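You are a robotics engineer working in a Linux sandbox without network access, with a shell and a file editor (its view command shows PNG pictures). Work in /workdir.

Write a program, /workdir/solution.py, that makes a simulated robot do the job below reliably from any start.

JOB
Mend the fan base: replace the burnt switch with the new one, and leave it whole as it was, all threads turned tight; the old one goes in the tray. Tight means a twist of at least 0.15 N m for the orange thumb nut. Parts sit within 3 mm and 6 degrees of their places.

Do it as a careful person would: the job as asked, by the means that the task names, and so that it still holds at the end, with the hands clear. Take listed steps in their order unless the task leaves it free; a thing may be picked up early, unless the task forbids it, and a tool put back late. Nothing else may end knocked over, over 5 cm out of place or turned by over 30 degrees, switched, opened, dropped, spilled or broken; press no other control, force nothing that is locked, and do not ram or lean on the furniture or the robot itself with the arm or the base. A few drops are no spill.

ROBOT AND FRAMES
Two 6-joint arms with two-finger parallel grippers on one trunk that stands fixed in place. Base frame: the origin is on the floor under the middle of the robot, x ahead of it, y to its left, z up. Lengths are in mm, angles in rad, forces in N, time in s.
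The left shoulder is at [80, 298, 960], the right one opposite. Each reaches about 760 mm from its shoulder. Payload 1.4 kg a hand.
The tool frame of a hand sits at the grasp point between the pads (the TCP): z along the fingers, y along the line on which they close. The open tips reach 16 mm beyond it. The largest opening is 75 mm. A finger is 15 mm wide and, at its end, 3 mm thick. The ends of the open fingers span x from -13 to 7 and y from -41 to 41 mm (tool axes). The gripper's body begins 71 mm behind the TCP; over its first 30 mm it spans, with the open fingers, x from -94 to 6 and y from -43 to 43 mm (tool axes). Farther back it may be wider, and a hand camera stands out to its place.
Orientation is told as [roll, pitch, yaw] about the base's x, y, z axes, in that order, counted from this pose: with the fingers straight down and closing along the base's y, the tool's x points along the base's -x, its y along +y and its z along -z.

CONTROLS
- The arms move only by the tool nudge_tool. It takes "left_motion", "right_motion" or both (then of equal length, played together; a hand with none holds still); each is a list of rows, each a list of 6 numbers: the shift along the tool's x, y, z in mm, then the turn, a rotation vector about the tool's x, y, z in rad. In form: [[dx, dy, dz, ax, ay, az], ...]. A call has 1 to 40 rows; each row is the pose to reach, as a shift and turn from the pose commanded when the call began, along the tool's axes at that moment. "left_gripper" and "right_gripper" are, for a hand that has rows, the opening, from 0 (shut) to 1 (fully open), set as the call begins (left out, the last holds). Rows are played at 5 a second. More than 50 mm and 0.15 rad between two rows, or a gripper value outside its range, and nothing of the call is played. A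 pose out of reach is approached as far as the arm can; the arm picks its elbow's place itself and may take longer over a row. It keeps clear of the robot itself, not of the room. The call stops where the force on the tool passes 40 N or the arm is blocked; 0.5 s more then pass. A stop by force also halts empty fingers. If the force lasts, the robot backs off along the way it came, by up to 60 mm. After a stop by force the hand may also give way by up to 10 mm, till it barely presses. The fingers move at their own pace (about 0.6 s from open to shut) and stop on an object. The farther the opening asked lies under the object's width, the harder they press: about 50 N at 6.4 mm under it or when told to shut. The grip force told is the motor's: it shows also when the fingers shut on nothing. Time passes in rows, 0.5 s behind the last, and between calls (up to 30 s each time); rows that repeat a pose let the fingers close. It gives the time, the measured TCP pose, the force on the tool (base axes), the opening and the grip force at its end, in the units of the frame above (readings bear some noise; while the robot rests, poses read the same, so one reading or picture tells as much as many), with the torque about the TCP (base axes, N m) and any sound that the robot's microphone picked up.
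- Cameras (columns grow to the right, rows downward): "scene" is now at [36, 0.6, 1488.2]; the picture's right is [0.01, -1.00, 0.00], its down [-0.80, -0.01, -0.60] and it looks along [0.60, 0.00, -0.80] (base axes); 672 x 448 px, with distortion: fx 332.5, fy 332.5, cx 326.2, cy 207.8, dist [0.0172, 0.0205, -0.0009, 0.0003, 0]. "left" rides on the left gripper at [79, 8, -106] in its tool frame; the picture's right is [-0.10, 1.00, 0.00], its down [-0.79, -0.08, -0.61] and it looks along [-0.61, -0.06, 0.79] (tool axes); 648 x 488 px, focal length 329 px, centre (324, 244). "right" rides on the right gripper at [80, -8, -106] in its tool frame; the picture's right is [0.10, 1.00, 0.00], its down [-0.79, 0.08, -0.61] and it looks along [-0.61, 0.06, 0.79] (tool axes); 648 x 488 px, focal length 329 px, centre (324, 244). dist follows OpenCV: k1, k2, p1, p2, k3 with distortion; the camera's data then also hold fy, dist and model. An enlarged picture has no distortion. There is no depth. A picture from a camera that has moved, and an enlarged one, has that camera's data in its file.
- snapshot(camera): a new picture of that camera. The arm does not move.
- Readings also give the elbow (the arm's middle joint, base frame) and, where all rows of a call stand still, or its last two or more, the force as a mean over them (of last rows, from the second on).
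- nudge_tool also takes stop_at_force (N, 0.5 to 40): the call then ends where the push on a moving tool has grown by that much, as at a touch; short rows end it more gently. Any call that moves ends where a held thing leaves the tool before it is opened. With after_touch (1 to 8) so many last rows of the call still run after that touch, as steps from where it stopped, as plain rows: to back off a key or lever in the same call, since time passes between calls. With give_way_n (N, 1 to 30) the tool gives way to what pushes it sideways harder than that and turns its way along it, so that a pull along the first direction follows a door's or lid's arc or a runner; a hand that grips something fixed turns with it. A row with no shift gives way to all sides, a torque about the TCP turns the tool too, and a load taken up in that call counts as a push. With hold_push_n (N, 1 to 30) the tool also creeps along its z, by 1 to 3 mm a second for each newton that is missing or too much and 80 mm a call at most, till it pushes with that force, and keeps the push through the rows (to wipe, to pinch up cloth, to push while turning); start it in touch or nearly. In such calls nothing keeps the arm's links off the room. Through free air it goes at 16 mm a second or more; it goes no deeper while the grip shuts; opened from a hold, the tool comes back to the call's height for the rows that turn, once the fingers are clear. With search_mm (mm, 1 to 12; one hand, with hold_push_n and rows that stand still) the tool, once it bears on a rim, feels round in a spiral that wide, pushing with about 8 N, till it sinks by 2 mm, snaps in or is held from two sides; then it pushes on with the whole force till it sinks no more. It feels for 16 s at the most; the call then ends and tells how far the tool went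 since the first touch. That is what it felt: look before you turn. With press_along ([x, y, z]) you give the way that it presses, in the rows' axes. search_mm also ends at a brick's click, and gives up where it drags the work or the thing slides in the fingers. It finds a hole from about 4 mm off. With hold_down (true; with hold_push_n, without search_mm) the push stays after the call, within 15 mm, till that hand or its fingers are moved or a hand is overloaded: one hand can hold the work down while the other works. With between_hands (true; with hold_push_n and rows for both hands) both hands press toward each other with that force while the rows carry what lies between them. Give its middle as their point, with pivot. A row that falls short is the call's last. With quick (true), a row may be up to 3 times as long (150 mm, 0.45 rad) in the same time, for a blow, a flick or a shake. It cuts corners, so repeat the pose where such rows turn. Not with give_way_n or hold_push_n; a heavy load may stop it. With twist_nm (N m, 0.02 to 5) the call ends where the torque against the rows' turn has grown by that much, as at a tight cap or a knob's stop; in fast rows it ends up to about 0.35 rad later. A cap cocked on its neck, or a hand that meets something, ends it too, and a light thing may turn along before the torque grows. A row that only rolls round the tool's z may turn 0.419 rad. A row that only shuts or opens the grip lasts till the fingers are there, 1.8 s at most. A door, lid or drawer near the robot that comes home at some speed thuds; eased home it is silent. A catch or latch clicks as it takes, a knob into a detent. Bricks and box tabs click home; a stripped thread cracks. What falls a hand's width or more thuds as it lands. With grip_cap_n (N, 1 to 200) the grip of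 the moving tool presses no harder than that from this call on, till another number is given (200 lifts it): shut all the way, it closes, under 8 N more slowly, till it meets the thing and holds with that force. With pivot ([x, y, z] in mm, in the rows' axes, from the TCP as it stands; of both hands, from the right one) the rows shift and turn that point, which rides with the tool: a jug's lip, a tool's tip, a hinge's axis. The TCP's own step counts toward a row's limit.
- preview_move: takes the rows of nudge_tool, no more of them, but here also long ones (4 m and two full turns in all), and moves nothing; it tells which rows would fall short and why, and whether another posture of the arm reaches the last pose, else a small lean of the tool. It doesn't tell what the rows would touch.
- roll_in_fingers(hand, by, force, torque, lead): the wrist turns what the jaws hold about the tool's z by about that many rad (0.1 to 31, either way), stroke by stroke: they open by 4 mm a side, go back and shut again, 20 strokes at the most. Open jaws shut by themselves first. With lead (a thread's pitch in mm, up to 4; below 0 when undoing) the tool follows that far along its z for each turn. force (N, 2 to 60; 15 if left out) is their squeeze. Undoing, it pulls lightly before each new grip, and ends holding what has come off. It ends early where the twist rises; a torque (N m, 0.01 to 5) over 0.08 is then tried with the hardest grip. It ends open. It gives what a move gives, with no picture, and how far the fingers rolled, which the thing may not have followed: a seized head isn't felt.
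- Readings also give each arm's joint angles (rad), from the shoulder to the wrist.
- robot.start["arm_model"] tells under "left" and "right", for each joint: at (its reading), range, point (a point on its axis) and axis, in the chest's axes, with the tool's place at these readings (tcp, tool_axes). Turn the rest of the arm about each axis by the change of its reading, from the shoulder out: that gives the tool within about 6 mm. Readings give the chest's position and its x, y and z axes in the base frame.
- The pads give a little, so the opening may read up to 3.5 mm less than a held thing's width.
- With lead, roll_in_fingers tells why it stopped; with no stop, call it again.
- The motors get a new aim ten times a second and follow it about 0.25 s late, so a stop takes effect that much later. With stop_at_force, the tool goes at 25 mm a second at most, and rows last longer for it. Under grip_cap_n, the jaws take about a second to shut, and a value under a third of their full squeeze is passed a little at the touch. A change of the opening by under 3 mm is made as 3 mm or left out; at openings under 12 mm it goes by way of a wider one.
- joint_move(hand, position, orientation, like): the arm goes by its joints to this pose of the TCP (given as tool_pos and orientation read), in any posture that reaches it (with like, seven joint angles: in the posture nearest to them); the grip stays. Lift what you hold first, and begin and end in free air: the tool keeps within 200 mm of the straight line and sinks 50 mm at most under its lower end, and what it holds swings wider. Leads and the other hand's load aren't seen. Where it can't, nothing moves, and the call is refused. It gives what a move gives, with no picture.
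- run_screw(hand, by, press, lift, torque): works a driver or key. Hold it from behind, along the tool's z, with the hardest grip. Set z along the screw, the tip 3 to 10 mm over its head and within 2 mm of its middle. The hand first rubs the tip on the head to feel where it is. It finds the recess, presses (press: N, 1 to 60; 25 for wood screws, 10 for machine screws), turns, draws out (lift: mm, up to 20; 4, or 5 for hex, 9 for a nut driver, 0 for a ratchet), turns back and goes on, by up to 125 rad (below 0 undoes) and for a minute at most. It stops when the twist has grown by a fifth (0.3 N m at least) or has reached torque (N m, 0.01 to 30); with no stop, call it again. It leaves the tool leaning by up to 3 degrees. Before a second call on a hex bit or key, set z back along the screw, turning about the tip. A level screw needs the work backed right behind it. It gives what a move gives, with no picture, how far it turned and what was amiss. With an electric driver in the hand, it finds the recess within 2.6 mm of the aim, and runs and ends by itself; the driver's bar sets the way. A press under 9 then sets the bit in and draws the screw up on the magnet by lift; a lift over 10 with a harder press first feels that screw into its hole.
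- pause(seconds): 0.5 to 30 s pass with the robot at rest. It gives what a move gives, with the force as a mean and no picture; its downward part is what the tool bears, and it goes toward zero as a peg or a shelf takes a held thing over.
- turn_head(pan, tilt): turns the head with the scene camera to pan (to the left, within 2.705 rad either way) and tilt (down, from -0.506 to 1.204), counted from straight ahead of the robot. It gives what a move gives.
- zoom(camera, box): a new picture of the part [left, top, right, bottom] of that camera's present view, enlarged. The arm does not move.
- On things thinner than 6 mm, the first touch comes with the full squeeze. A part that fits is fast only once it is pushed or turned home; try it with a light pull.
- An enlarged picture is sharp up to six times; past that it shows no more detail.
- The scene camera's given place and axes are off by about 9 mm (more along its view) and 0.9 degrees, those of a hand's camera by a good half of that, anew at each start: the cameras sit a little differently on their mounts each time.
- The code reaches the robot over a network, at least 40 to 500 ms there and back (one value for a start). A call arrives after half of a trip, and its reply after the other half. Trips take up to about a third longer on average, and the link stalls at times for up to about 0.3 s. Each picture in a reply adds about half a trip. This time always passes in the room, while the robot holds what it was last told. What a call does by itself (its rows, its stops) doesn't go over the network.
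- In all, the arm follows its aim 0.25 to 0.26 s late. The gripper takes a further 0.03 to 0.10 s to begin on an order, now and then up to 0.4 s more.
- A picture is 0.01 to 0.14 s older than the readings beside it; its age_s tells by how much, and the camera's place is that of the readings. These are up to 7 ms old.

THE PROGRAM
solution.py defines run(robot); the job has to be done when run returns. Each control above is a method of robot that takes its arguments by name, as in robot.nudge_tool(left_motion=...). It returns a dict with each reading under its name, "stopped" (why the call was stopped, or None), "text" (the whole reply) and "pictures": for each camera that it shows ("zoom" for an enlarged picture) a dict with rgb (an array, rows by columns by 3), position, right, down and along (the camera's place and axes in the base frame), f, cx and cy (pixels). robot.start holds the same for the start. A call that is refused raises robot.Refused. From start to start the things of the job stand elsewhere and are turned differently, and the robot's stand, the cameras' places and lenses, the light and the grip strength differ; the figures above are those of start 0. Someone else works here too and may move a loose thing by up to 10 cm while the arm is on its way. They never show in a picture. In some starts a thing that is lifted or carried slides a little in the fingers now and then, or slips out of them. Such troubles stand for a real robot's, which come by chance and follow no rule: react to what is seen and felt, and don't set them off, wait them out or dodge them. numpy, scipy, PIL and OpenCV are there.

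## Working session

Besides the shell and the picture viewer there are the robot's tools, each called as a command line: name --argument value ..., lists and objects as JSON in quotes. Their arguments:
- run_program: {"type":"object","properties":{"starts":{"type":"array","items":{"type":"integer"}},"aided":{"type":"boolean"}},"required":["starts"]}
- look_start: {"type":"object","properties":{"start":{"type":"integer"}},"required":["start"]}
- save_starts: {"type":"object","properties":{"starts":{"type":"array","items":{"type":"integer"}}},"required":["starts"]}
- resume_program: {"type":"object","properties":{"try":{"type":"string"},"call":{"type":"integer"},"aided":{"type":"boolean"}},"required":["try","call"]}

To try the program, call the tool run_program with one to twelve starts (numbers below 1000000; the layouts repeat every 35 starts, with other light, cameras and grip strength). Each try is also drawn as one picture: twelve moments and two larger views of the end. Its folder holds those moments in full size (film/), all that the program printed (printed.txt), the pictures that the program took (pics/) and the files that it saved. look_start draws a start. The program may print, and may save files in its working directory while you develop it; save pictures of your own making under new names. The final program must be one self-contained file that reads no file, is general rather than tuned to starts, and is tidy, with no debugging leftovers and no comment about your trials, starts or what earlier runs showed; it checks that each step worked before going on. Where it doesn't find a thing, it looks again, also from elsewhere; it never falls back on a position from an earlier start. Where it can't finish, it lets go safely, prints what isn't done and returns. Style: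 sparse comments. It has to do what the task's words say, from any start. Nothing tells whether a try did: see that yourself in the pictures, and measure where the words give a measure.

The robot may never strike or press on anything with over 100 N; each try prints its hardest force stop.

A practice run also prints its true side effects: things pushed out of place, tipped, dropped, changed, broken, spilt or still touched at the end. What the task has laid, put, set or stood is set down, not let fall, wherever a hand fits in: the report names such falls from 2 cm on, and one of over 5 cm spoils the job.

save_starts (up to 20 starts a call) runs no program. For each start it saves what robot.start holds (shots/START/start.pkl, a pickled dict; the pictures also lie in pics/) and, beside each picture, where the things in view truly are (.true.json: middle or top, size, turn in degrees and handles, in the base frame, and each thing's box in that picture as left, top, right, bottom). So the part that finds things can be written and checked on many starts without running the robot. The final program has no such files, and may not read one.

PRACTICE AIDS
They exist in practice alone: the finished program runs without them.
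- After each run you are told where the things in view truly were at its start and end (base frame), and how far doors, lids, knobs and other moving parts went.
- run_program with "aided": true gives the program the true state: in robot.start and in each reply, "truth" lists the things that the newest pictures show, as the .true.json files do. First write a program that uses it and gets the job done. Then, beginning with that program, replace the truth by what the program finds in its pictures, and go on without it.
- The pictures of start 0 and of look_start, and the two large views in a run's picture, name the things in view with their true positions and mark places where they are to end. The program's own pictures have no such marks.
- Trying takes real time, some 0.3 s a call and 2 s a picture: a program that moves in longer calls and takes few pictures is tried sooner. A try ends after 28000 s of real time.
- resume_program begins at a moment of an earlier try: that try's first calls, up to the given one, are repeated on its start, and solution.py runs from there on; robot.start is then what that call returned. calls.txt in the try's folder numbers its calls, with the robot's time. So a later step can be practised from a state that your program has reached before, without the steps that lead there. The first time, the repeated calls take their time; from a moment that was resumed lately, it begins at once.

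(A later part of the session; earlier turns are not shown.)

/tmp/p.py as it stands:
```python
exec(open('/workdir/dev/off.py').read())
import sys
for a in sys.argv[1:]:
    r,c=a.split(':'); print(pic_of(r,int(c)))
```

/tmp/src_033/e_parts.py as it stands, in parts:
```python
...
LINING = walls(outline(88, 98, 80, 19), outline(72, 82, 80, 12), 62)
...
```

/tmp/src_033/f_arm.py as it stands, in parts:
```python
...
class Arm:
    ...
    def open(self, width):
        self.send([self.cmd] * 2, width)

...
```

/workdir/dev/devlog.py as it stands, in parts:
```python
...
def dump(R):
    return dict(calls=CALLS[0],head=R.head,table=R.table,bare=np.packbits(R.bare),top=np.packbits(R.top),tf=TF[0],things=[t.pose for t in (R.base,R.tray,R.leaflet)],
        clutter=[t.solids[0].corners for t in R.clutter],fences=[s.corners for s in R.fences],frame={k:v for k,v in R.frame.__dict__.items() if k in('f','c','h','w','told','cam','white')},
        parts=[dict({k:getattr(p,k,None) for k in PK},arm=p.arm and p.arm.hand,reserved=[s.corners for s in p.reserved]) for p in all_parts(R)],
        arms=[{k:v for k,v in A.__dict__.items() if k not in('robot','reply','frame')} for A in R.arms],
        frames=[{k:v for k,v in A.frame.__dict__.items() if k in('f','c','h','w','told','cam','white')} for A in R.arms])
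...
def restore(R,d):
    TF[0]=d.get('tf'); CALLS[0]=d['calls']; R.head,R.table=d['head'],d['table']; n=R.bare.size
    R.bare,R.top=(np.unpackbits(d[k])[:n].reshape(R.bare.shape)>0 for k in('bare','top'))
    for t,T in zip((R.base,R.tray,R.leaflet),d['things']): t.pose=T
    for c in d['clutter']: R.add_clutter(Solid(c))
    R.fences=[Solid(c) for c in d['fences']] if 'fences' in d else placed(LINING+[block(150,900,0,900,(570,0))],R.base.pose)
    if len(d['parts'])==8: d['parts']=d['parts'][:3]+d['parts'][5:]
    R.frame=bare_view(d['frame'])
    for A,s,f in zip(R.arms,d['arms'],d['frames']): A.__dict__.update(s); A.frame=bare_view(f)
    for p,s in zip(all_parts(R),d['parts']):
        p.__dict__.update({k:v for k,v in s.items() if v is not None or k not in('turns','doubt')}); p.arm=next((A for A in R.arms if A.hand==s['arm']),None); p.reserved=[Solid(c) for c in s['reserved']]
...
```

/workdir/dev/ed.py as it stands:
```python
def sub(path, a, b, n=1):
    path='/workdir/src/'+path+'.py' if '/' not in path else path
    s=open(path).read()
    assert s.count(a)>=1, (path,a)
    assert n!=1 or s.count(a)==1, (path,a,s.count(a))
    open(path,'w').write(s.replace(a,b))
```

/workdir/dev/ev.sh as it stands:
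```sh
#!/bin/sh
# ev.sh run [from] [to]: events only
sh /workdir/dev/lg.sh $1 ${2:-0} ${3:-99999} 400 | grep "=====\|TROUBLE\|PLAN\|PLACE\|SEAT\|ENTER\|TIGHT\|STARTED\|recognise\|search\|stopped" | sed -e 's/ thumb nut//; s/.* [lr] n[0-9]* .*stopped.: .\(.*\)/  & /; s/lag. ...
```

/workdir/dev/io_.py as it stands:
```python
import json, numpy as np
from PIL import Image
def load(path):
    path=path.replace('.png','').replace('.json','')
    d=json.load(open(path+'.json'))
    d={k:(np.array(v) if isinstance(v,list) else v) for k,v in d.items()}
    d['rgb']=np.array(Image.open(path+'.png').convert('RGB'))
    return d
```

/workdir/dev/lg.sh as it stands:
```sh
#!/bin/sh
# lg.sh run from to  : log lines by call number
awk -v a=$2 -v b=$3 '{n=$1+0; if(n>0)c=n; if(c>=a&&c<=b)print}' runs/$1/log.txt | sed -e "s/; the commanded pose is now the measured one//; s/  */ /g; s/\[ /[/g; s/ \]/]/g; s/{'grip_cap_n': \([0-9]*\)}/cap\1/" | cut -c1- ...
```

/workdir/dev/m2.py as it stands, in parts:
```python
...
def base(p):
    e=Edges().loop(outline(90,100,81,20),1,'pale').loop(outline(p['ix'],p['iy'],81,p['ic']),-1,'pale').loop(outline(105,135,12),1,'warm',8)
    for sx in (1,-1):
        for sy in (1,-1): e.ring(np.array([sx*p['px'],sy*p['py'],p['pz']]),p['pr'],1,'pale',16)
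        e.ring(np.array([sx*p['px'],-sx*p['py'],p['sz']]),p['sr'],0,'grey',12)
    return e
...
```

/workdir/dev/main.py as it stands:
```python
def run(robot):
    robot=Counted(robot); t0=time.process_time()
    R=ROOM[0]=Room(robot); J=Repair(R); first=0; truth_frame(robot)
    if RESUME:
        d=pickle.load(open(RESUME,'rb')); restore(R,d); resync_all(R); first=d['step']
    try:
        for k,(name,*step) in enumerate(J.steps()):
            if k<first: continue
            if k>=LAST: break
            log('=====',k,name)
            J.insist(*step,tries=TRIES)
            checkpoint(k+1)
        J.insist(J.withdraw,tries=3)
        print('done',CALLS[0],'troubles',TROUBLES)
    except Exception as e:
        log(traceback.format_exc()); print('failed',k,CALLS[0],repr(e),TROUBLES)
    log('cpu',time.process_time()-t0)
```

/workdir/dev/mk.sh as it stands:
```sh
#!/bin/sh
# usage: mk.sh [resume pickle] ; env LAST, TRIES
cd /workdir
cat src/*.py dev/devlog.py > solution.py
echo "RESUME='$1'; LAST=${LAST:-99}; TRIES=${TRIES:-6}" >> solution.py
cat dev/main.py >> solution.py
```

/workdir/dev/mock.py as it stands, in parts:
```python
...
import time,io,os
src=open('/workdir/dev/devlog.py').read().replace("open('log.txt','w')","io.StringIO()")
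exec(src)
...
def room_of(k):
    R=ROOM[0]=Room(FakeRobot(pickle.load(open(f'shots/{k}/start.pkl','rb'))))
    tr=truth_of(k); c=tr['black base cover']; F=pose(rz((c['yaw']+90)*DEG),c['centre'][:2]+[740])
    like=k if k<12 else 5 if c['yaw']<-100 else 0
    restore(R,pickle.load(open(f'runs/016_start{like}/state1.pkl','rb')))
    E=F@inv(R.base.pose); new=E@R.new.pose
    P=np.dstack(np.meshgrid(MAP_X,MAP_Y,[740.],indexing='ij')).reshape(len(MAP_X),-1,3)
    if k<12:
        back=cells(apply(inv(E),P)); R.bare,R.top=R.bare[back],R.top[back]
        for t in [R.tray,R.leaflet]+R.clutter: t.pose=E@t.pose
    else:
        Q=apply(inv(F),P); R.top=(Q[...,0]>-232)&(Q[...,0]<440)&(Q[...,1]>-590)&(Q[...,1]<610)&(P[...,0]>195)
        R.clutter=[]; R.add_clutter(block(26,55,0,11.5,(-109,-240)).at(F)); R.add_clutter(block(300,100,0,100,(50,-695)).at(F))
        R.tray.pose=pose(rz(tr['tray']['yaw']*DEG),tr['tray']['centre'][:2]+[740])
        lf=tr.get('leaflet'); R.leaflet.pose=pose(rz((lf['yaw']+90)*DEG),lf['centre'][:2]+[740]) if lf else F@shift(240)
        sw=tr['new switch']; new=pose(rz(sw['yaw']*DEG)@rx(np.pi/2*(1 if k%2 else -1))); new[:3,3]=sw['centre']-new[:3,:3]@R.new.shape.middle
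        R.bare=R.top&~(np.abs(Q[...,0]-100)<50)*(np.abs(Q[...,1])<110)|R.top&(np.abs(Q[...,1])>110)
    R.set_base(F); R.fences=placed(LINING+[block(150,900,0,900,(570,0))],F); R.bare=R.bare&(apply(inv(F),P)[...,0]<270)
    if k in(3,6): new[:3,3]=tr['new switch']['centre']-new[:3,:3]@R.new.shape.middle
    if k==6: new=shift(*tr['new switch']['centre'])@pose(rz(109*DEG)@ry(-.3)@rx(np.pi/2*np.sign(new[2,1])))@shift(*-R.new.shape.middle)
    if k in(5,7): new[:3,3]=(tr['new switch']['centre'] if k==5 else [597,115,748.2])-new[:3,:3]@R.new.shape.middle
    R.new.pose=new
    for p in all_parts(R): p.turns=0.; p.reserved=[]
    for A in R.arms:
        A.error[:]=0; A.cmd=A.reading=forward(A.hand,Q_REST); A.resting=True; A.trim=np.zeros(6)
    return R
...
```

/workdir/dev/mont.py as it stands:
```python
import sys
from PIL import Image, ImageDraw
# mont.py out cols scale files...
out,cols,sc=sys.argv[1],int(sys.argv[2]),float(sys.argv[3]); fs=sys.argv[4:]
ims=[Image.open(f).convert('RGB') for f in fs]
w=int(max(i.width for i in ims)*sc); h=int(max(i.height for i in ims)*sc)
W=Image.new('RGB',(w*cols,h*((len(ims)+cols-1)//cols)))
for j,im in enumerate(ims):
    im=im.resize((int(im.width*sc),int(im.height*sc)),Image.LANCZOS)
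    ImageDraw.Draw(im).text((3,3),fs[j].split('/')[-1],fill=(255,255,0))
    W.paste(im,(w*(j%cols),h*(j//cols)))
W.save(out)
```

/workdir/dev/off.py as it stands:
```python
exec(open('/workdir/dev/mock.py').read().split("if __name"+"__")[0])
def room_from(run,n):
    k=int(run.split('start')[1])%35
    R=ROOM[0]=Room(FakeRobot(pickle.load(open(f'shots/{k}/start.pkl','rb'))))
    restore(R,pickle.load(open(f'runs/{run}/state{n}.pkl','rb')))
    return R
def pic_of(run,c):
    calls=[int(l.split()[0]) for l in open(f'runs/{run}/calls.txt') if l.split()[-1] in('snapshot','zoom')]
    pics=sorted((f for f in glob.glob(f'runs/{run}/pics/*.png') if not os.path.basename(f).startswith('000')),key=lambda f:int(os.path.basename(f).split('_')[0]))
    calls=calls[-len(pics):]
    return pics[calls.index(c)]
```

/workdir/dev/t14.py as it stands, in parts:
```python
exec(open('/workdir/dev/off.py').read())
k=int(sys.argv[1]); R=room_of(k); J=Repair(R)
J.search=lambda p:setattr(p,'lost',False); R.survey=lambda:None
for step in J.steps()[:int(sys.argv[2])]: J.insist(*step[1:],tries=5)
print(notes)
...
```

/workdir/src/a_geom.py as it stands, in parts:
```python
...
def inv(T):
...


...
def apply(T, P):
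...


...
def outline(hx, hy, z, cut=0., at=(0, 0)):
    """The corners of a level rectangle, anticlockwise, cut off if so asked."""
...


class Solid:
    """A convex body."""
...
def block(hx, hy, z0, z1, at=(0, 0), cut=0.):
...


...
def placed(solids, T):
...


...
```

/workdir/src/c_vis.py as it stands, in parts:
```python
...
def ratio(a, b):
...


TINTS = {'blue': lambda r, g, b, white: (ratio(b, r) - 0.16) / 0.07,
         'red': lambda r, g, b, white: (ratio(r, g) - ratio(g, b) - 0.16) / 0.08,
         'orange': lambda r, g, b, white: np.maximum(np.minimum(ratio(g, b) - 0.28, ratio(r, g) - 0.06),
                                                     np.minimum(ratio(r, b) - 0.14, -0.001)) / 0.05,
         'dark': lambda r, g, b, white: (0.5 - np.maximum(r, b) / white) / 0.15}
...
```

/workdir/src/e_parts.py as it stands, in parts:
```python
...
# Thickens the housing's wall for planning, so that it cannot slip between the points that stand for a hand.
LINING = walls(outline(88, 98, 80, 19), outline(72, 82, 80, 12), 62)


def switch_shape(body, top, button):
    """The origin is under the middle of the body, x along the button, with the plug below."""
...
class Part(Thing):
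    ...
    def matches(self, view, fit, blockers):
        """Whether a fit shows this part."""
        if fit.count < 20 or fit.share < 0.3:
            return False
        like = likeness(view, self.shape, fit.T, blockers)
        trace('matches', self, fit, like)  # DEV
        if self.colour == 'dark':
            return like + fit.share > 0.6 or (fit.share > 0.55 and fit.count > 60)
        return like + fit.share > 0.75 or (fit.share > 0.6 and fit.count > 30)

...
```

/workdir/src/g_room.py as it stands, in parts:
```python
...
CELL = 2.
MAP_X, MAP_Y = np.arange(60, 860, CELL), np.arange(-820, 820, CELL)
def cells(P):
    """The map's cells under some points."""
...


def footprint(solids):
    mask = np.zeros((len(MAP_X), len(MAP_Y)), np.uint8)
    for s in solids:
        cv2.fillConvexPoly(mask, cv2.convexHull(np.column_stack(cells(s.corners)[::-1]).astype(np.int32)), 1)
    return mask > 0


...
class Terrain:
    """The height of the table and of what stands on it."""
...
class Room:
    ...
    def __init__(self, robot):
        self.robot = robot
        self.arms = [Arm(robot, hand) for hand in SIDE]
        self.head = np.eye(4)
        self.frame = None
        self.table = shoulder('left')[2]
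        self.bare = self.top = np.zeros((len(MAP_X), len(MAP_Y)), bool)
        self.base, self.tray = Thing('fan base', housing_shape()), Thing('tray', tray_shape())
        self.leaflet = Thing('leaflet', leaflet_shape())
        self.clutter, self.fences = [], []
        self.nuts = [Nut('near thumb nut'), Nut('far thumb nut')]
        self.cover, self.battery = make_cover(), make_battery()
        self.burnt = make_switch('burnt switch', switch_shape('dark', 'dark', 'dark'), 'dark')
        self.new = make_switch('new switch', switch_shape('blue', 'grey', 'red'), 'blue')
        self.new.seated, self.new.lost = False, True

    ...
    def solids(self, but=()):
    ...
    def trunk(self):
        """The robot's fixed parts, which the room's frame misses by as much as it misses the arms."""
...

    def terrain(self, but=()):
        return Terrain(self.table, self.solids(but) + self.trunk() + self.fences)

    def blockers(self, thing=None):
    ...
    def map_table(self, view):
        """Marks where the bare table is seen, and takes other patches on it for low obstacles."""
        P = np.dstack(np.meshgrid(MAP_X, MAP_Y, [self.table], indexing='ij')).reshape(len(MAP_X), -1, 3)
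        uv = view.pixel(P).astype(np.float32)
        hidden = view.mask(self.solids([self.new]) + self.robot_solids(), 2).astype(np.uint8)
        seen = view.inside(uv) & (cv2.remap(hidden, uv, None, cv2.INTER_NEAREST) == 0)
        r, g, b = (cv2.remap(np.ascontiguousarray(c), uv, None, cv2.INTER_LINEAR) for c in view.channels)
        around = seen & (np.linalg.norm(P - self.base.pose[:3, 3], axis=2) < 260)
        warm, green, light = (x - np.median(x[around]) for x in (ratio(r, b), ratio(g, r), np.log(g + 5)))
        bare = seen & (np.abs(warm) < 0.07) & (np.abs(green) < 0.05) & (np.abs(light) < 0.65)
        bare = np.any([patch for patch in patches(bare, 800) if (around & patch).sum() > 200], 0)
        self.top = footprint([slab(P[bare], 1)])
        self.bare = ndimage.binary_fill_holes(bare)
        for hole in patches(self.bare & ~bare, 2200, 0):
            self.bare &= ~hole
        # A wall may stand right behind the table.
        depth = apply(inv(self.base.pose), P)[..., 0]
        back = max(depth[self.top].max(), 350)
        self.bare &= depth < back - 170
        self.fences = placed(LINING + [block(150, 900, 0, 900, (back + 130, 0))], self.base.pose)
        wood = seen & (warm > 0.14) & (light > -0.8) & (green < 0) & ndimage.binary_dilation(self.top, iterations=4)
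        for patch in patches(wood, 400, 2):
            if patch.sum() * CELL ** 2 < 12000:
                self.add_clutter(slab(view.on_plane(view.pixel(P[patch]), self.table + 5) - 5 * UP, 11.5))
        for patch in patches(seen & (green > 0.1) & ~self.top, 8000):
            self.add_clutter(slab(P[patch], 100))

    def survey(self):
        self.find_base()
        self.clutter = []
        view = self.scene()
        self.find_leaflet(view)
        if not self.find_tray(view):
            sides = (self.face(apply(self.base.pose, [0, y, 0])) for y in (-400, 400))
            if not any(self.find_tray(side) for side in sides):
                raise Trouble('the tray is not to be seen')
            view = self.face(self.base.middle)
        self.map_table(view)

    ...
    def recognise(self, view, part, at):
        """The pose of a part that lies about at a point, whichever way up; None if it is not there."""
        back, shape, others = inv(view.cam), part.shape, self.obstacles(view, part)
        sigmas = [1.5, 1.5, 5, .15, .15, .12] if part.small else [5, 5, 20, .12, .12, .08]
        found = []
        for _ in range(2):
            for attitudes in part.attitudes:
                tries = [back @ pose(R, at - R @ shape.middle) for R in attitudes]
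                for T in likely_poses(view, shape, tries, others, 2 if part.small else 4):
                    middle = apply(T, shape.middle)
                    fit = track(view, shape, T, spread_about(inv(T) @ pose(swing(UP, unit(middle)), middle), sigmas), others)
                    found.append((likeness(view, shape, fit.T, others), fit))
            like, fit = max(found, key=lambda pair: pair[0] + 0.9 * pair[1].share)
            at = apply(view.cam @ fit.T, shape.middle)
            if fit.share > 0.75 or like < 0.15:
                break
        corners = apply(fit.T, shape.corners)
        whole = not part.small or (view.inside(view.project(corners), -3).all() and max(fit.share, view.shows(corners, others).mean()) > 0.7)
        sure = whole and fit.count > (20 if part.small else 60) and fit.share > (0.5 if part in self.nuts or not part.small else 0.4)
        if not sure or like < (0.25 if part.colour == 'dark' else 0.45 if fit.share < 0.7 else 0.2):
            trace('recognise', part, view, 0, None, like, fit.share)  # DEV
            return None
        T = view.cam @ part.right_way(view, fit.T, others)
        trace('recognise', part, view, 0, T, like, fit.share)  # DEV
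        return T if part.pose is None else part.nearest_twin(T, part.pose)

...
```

View /tmp/m.png

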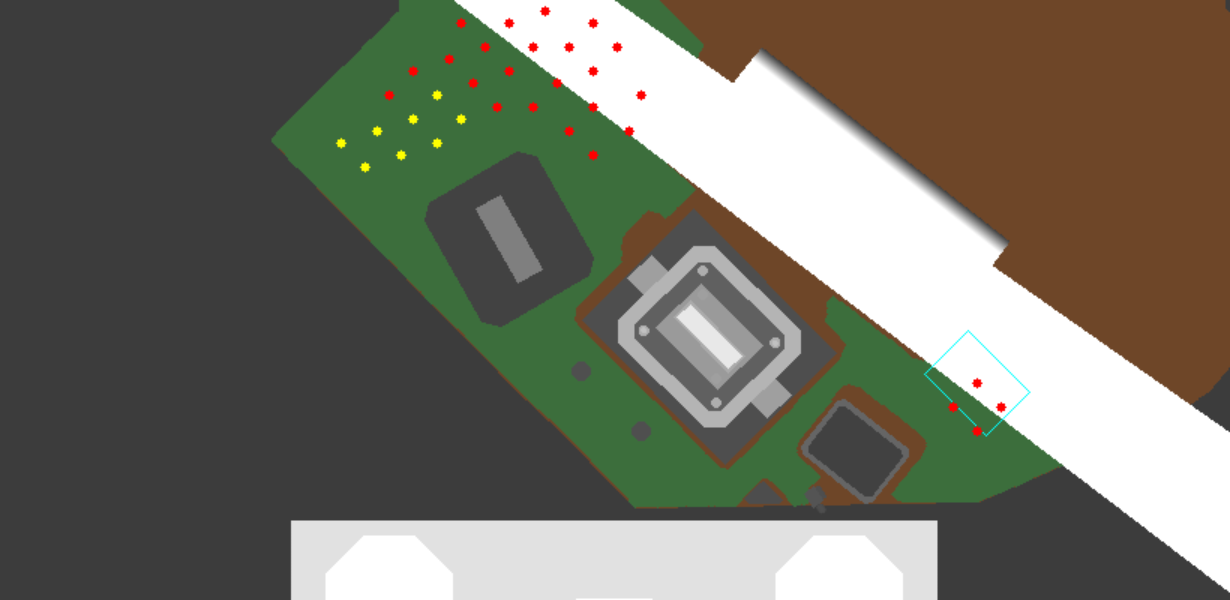

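```bash
cd /workdir; cat > /tmp/e.py <<'E'
exec(open('/workdir/dev/ed.py').read())
sub('g_room','''        cv2.fillConvexPoly(mask, cv2.convexHull(np.column_stack(cells(s.corners)[::-1]).astype(np.int32)), 1)
''','''        corners = np.round((s.corners[:, 1::-1] - [MAP_Y[0], MAP_X[0]]) / CELL)
        cv2.fillConvexPoly(mask, cv2.convexHull(corners.astype(np.int32)), 1)
''')
E
python /tmp/e.py; python dev/t14.py 5 4 3; (python dev/mock.py 5 11 16 > /tmp/mockA.txt 2>&1 & python dev/mock.py 19 23 26 > /tmp/mockB.txt 2>&1; wait); cat /tmp/mockA.txt /tmp/mockB.txt | sort -n | cut -c1-420
```

```text
['nea:r5/160', '>-153,88', 'far:r-10/104', '>129,-172', 'cove:r50(6.0)', '>-97,281']
take [ inf 0.03] put [0.26 0.01]
5 [ 410. -127.] nea:r5/160 >-153,88 far:r-10/104 >129,-172 cove:r50(6.0) >-97,281 batt:r-0(2.8) >209,-296 burn:r5(0.2) >27,-240 new:rV-9(19.3) >-149,27* new:l50(5.8) >-159,19* new:r5(0.2) >0,-4 batt:r0(0.1) >0,0 cove:r50(2.8) near:r5(0.1) >-56,68 far:r15(0.1) >56,-68 28s
11 [ 445. -163.] nea:r5/152 >-158,112 far:r-10/112 >181,-137 cove:r40(5.7) >-124,259 batt:r-0(2.3) >181,-296 burn:r5(0.2) >31,-218 new:r-15(9.6) >-156,6* new:l50(5.4) >-164,44* new:r5(0.1) >-0,-4 batt:r-0(0.0) >0,0 cove:r40(1.9) near:r-0(0.1) >-56,68 far:r-0(0.0) >56,-68 24s
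16 [ 375. -163.] nea:r-10/104 >-143,-31 far:r-10/112 >197,-190 cove:r30(3.4) >-120,240 batt:r-0(2.3) >-165,59 burn:r5(0.3) >91,-294 new:r-25(9.4) >214,-264* new:r-35(5.1) >212,-264* new:r5(0.1) >-0,-4 batt:r-0(0.0) >0,0 cove:r30(1.0) near:r-10(0.1) >-56,68 far:r-0(0.0) >56,-68 20s
19 [ 410. -127.] nea:r5/160 >-142,-13 far:r-10/104 >197,-172 cove:r40(5.2) >-74,258 batt:r-0(2.4) >-165,77 burn:r5(0.2) >69,-214 new:r30(9.3) >190,-261* new:r-35(5.0) >203,-264* new:r5(0.1) >0,-4 batt:r-0(0.1) >0,0 cove:r40(1.9) near:r0(0.0) >-56,68 far:r-0(0.0) >56,-68 28s
23 [ 445. -163.] nea:r5/152 >-147,123 far:r-10/112 >136,-160 cove:r-0(3.1) >170,-330 batt:r-0(2.8) >-170,33 burn:r10(0.2) >7,-245 new:rV-30(11.0) >217,-471* new:r5(0.1) >-0,-4 batt:r-0(0.0) >0,0 cove:r-0(0.1) near:r5(0.1) >-56,68 far:r5(0.1) >56,-68 15s
26 [ 410. -127.] nea:r5/160 >141,-161 far:r-10/104 >84,-172 cove:r40(4.7) >-120,258 batt:r-0(3.2) >-165,54 burn:r5(0.2) >89,-294 new:r25(10.9) >216,-316* new:r50(5.8) >248,-441* new:r5(0.1) >0,-4 batt:r-0(0.0) >0,0 cove:r40(1.8) near:r15(0.1) >-56,68 far:r-0(0.1) >56,-68 23s
```

View /tmp/m.png

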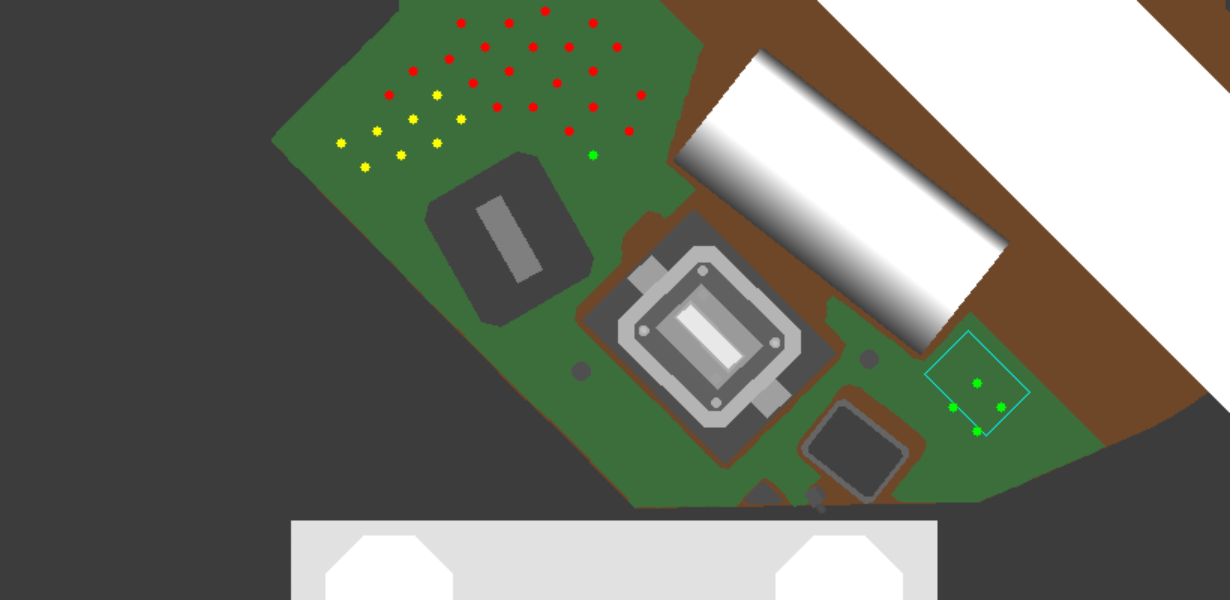

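```bash
cd /workdir; cat > /tmp/e.py <<'E'
exec(open('/workdir/dev/ed.py').read())
sub('g_room','''        # A wall may stand right behind the table.
        depth = apply(inv(self.base.pose), P)[..., 0]
        back = max(depth[self.top].max(), 350)
        self.bare &= depth < back - 170
        self.fences = placed(LINING + [block(150, 900, 0, 900, (back + 130, 0))], self.base.pose)
''','''        # A wall may stand right behind the table.
        back = np.clip(apply(inv(self.base.pose), P[self.top])[:, 0].max(), 350, 440) - 50
        self.fences = placed(LINING + [block(200, 900, 0, 900, (back + 200, 0))], self.base.pose)
        self.bare &= ~footprint(self.fences)
''')
sub('dev/mock.py',"block(150,900,0,900,(570,0))],F); R.bare=R.bare&(apply(inv(F),P)[...,0]<270)","block(200,900,0,900,(590,0))],F); R.bare=R.bare&~footprint(R.fences)")
sub('dev/devlog.py',"block(150,900,0,900,(570,0))","block(200,900,0,900,(590,0))")
E
python /tmp/e.py;  (python dev/mock.py 5 11 16 > /tmp/mockA.txt 2>&1 & python dev/mock.py 19 23 26 > /tmp/mockB.txt 2>&1; wait); cat /tmp/mockA.txt /tmp/mockB.txt | sort -n | cut -c1-420; cat > /tmp/b.py <<'E'
exec(open('/workdir/dev/off.py').read())
for f in sorted(glob.glob('runs/03[23]_*/state1.pkl')):
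    R=room_from(f.split('/')[1],1); P=np.dstack(np.meshgrid(MAP_X,MAP_Y,[R.table],indexing='ij')).reshape(len(MAP_X),-1,3)
    print(f.split('/')[1][-2:],apply(inv(R.base.pose),P[R.top])[:,0].max().round(),end='; ')
E
python /tmp/b.py
```

```text
5 [ 410. -127.] nea:r5/160 >-153,-2 far:r-10/104 >129,-172 cove:r-0(2.7) >254,-342 batt:r10(2.9) >-176,111 burn:r5(0.2) >27,-240 new:rV-9(20.2) >110,-360* new:r-30(6.0) >147,-274* new:r5(0.1) >0,-4 batt:r10(0.1) >0,0 cove:r-0(0.0) near:r-0(0.0) >-56,68 far:r15(0.1) >56,-68 23s
11 [ 445. -163.] nea:r5/152 >-147,123 far:r-10/112 >181,-137 cove:r-0(2.8) >226,-341 batt:r-0(3.1) >-170,33 burn:r5(0.2) >31,-218 new:r-10(10.2) >191,-186* new:r50(5.2) >129,-167* new:r5(0.1) >-0,-4 batt:r-0(0.0) >0,0 cove:r-0(0.1) near:r5(0.1) >-56,68 far:r-0(0.0) >56,-68 21s
16 [ 375. -163.] nea:r-10/104 >-143,59 far:r-10/112 >174,-122 cove:r-0(3.0) >264,-257 batt:r-0(2.2) >-154,184 burn:r5(0.3) >91,-294 new:r-25(10.7) >292,-422* new:r50(6.4) >-143,111* new:r10(0.3) >-0,-4 batt:r0(0.1) >0,0 cove:r-0(0.0) near:r-0(0.0) >-56,68 far:r15(0.2) >56,-68 24s
19 [ 410. -127.] nea:r5/160 >-142,-13 far:r-10/104 >197,-149 cove:r-0(2.5) >243,-330 batt:r-0(2.4) >-165,77 burn:r5(0.2) >69,-214 new:l25(10.0) >-121,220* new:r50(6.0) >192,-91* new:r15(0.4) >0,-4 batt:r-0(0.1) >0,0 cove:r-0(0.0) near:r0(0.0) >-56,68 far:r-0(0.0) >56,-68 25s
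23 [ 445. -163.] nea:r5/152 >-147,123 far:r-10/112 >136,-205 cove:r-0(2.3) >215,-352 batt:r-0(2.8) >-170,33 burn:r10(0.2) >7,-245 new:rV-30(10.7) >142,-162* new:r20(0.5) >-0,-4 batt:r-0(0.0) >0,0 cove:r-0(0.1) near:r5(0.1) >-56,68 far:r-0(0.0) >56,-68 18s
26 [ 410. -127.] nea:r5/160 >141,-161 far:r-10/104 >84,-172 cove:r-0(3.1) >265,-398 batt:r10(2.8) >-165,122 burn:r5(0.2) >89,-294 new:l30(10.9) >-111,240* new:l50(6.4) >-69,171* new:r20(1.1) >0,-4 batt:r10(0.2) >0,0 cove:r-0(0.0) near:r15(0.1) >-56,68 far:r-0(0.1) >56,-68 26s
35 320.0; 37 396.0; 40 794.0; 41 332.0; 42 387.0; 50 477.0; 57 432.0; 58 701.0; 59 487.0; 61 409.0; 36 389.0; 38 385.0; 39 477.0; 40 794.0; 42 387.0; 43 329.0; 44 379.0; 45 328.0; 46 678.0; 47 384.0; 48 346.0; 49 324.0; 
```

```bash
cd /workdir; cat > /tmp/e.py <<'E'
exec(open('/workdir/dev/ed.py').read())
sub('g_room','''        # A wall may stand right behind the table.
        back = np.clip(apply(inv(self.base.pose), P[self.top])[:, 0].max(), 350, 440) - 50
        self.fences = placed(LINING + [block(200, 900, 0, 900, (back + 200, 0))], self.base.pose)
        self.bare &= ~footprint(self.fences)
''','''        self.bare &= ~footprint(self.fences())
''')
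sub('g_room',"        self.clutter, self.fences = [], []\n","        self.clutter = []\n")
sub('g_room','''    def terrain(self, but=()):
        return Terrain(self.table, self.solids(but) + self.trunk() + self.fences)
''','''    def fences(self):
        return [] if self.base.pose is None else placed(LINING + [BACK_WALL], self.base.pose)

    def terrain(self, but=()):
        return Terrain(self.table, self.solids(but) + self.trunk() + self.fences())
''')
sub('e_parts','''outline(72, 82, 80, 12), 62)
''','''outline(72, 82, 80, 12), 62)
# The hands keep out of the space behind the leaflet, where the table meets the wall.
BACK_WALL = block(200, 900, 0, 900, (590, 0))
''')
sub('dev/mock.py'," R.fences=placed(LINING+[block(200,900,0,900,(590,0))],F); R.bare=R.bare&~footprint(R.fences)"," R.bare=R.bare&~footprint(R.fences())")
sub('dev/devlog.py',"fences=[s.corners for s in R.fences],","")
sub('dev/devlog.py',"    R.fences=[Solid(c) for c in d['fences']] if 'fences' in d else placed(LINING+[block(200,900,0,900,(590,0))],R.base.pose)\n","")
E
python /tmp/e.py; sh dev/ev.sh 033_start38 740 830 | head -30; python /tmp/p.py 033_start38:759
```

```text
 741 PLACE far [-63.5 242.4 13.8] tilt 180.0 yaw -66.8 False
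 759 PLAN far from [-61.5 241. 13.8] tilt 180.0 yaw -22.6 left width 25.5 39.5 roll 0 lean -35 cost 7.64 stops
 764 recognise far 0.19 0.73 
 764 TROUBLE the far is not to be seen from the hand
 770 recognise far 0.18 0.79 
 774 recognise far 0.83 0.98 [-62.9 240.1 15.1] tilt 179.6 yaw -174.8 TRUE [-63. 242. 8.] t180 err [0.1 -1.9 -0.1]
 777 recognise far 0.79 0.79 [-61.3 241. 15.9] tilt 177.0 yaw 138.5 TRUE [-63. 242. 8.] t180 err [1.3 -0.9 0.7]
 777 PLAN far from [-60.8 241.5 13.8] tilt 180.0 yaw 5.7 left width 25.5 39.5 roll 0 lean -35 cost 9.14 stops
 782 recognise far 0.18 0.73 
 782 TROUBLE the far is not to be seen from the hand
 789 recognise far 0.18 0.71 
 793 recognise far 0.83 1.0 [-62.8 240. 14.7] tilt 179.7 yaw -82.5 TRUE [-63. 242. 8.] t180 err [0.3 -2. -0.4]
 796 recognise far 0.79 0.76 [-61.4 240.9 16.] tilt 176.9 yaw 136.2 TRUE [-63. 242. 8.] t180 err [1.3 -1. 0.9]
 796 PLAN far from [-60.8 241.4 13.8] tilt 180.0 yaw 0.0 left width 25.5 39.5 roll 0 lean -35 cost 10.64 stops
 801 recognise far 0.18 0.71 
 801 TROUBLE the far is not to be seen from the hand
 808 recognise far 0.18 0.76 
 812 recognise far 0.83 1.0 [-62.8 239.9 14.8] tilt 179.7 yaw -68.7 TRUE [-63. 242. 8.] t180 err [0.2 -2. -0.4]
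 815 recognise far 0.79 0.77 [-61.1 240.9 15.8] tilt 176.9 yaw 131.7 TRUE [-63. 242. 8.] t180 err [1.5 -0.9 0.6]
 815 PLAN far from [-60.7 241.4 13.8] tilt 180.0 yaw 116.6 left width 25.5 39.5 roll 0 lean 0 cost 10.68 stops
runs/033_start38/pics/815_zoom.png
```

```bash
cd /workdir; sh dev/lg.sh 033_start38 759 764 150; python dev/mont.py /tmp/m.png 3 0.6 $(python /tmp/p.py 033_start38:761 033_start38:762 033_start38:764)
```

```text
 759 sight far thumb nut 0.61 46 change [-1.9 1.4 -0.7] [-0.18 0.03 0.1]
 759 likeness 0.77
 759 hole -0.87 0.35
 759 LOCATED far thumb nut [-61.5 241. 13.8] tilt 180.0 yaw -22.6
 759 PLAN far thumb nut from [-61.5 241. 13.8] tilt 180.0 yaw -22.6 left width 25.5 39.5 roll 0 lean -35 cost 7.64 stops
 760 1541 l n24 g40 [-68.1 247.4 49.5] lag [-2.2 -1.1 -2.4] [0.3 0.8 -0.4] F [0.4 0.6 -1.1] M [0.05 0.03 -0.03] w 40.0 
 761 sight fan base 0.93 13 change [0.5 -0.3 0.2] [0.04 -0.11 -0.14]
 762 sight far thumb nut 0.56 27 change [2.7 0.1 -0.9] [0. 0.03 -0.05]
 762 likeness 0.16
 763 sight fan base 0.86 12 change [0.4 -0.3 0.2] [0.02 -0.07 -0.11]
 764 recognise far thumb nut 0.19 0.73 
 764 TROUBLE the far thumb nut is not to be seen from the hand
```

View /tmp/m.png

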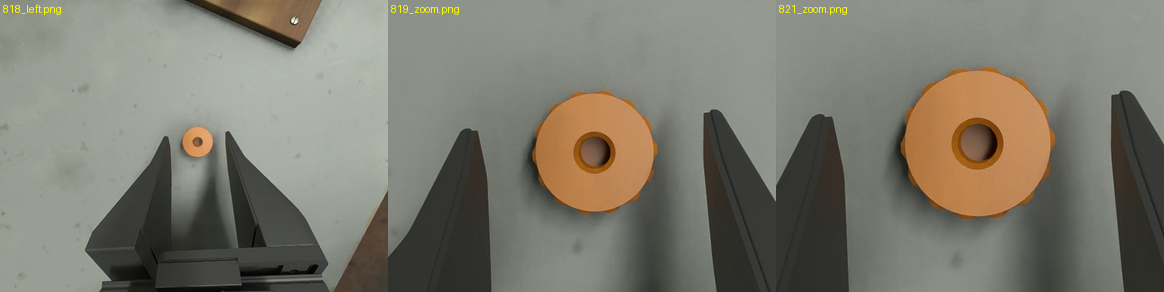

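```bash
cd /workdir; cat > /tmp/c.py <<'E'
exec(open('/workdir/dev/lib.py').read())
import random
im=cv2.imread('runs/033_start38/pics/818_left.png')[...,::-1].astype(float)
print('white',np.percentile(im.max(2),85),'nut',im[222,330],im[250,330],'wood',im[20,440],im[40,470])
def new(r,g,b,white): return np.minimum.reduce([ratio(r,b)-0.3,ratio(r,g)-0.13,(r/white-1.1)/3])/0.05
fs=[f for f in glob.glob('runs/033_*/pics/*.png') if 'zoom' not in f]; random.seed(1); random.shuffle(fs); res=[]
for f in fs[:500]:
    c=cv2.GaussianBlur(cv2.imread(f)[...,::-1].astype(np.float32),(0,0),.7).transpose(2,0,1); w=np.percentile(c.max(0),85)
    m=(new(*c,w)>0)&(TINTS['orange'](*c,w)<0); m=ndimage.binary_opening(m,iterations=2); res.append((int(m.sum()),f))
res.sort(reverse=True); print(res[:60:3])
ims=[]
for n,f in res[:36:3]:
    im=cv2.imread(f); c=cv2.GaussianBlur(im[...,::-1].astype(np.float32),(0,0),.7).transpose(2,0,1); w=np.percentile(c.max(0),85)
    im[(new(*c,w)>0)&(TINTS['orange'](*c,w)<0)]=(255,0,255); ims.append(cv2.resize(im,(324,244)))
cv2.imwrite('/tmp/m.png',np.vstack([np.hstack(ims[i:i+4]) for i in (0,4,8)]))
E
python /tmp/c.py
```

```text
white 177.0 nut [225. 160. 103.] [217. 152.  96.] wood [156. 126.  86.] [137. 107.  78.]
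[(6117, 'runs/033_start48/pics/565_left.png'), (3052, 'runs/033_start48/pics/455_left.png'), (2632, 'runs/033_start47/pics/338_left.png'), (1709, 'runs/033_start47/pics/498_left.png'), (1528, 'runs/033_start38/pics/836_left.png'), (1239, 'runs/033_start38/pics/826_left.png'), (962, 'runs/033_start49/pics/116_left.png'), (786, 'runs/033_start47/pics/387_left.png'), (568, 'runs/033_start47/pics/442_right.png'), (464, 'runs/033_start38/pics/673_left.png'), (454, 'runs/033_start38/pics/667_left.png'), (418, 'runs/033_start46/pics/343_right.png'), (383, 'runs/033_start36/pics/237_left.png'), (305, 'runs/033_start40/pics/120_right.png'), (285, 'runs/033_start46/pics/010_scene.png'), (273, 'runs/033_start49/pics/743_left.png'), (252, 'runs/033_start40/pics/118_right.png'), (245, 'runs/033_start47/pics/706_left.png'), (226, 'runs/033_start38/pics/689_left.png'), (193, 'runs/033_start49/pics/309_left.png')]
```

View /tmp/m.png

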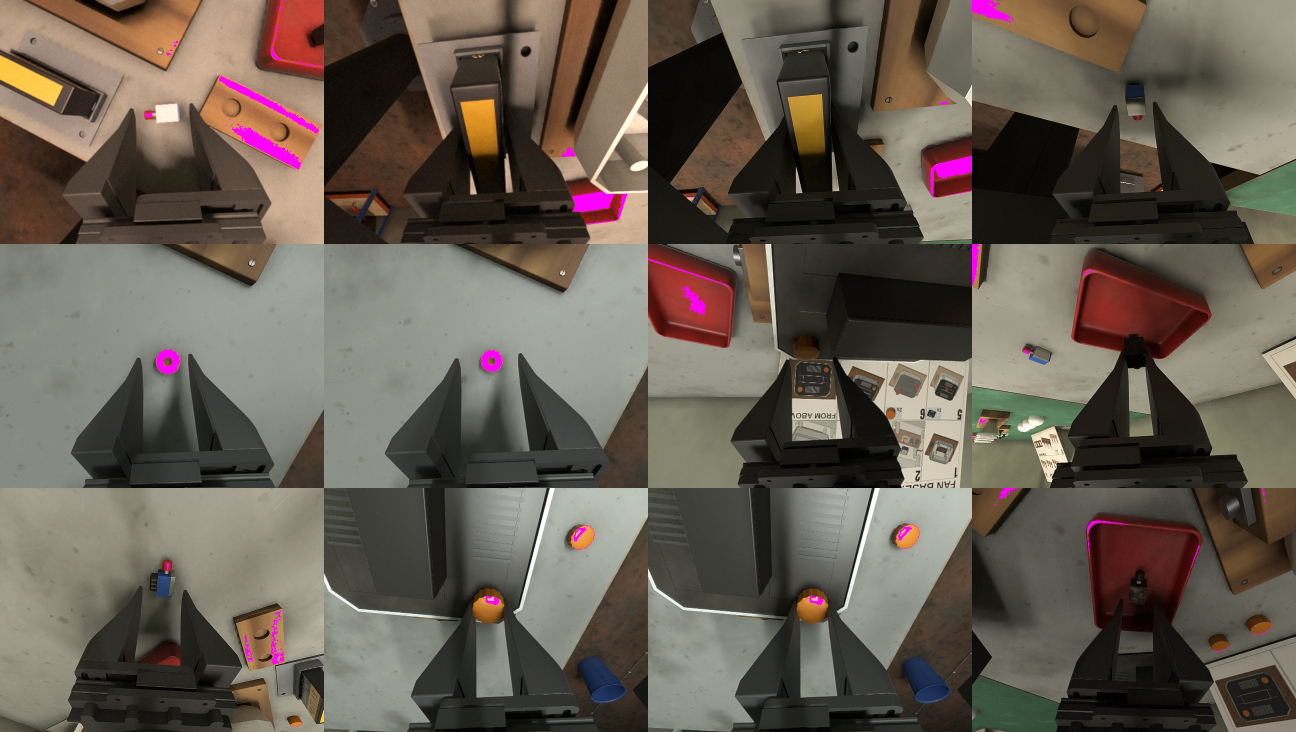

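```bash
cd /workdir; cat > /tmp/e.py <<'E'
exec(open('/workdir/dev/ed.py').read())
sub('g_room',"0.45 if fit.share < 0.7 else 0.2)","0.45 if fit.share < 0.7 else 0.14)")
sub('e_parts',"return like + fit.share > 0.75 or","return like + fit.share > (0.68 if self.colour == 'orange' else 0.75) or")
E
python /tmp/e.py; LAST=1 TRIES=12 sh dev/mk.sh
```

```text
(no output)
```

run_program --starts '[42]' --aided true

```text
start 42: the program ran to its end; ended at 49 s after 16 calls; force stops 0; side effects: none; picture: runs/037_start42/film.png
truly, at the start (base frame, mm): black base cover middle [480.0, 150.0, 838.0], turned -90.0 degrees; new switch middle [597.0, 115.0, 748.0], turned 90.0 degrees; orange thumb nut middle [424.0, 218.0, 828.0], turned -90.0 degrees; orange thumb nut middle [536.0, 82.0, 828.0], turned -90.0 degrees; scrap top [477.0, -85.0, 744.0], turned -106.0 degrees; switch block middle [370.0, -90.0, 745.0], turned -90.0 degrees; tray middle [477.0, -85.0, 754.0], turned -106.0 degrees
truly, at the end (base frame, mm): black base cover middle [480.0, 150.0, 838.0], turned -90.0 degrees; new switch middle [597.0, 115.0, 748.0], turned 90.0 degrees; orange thumb nut middle [424.0, 218.0, 828.0], turned -90.0 degrees; orange thumb nut middle [536.0, 82.0, 828.0], turned -90.0 degrees; scrap top [477.0, -85.0, 744.0], turned -106.0 degrees; bulb housing middle [460.0, -698.0, 781.0], turned -65.0 degrees; bulb housing middle [460.0, -780.0, 781.0], turned -105.0 degrees; housing board middle [460.0, -780.0, 751.0], turned -90.0 degrees
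done 16 troubles []
```

```bash
cd /workdir; TRIES=12 sh dev/mk.sh; rm -rf /tmp/src_038; cp -r src /tmp/src_038; df -h /workdir | tail -1; du -sh runs
```

```text
/dev/vda        252G  5.7G   76G   7% /
4.1G	runs
```

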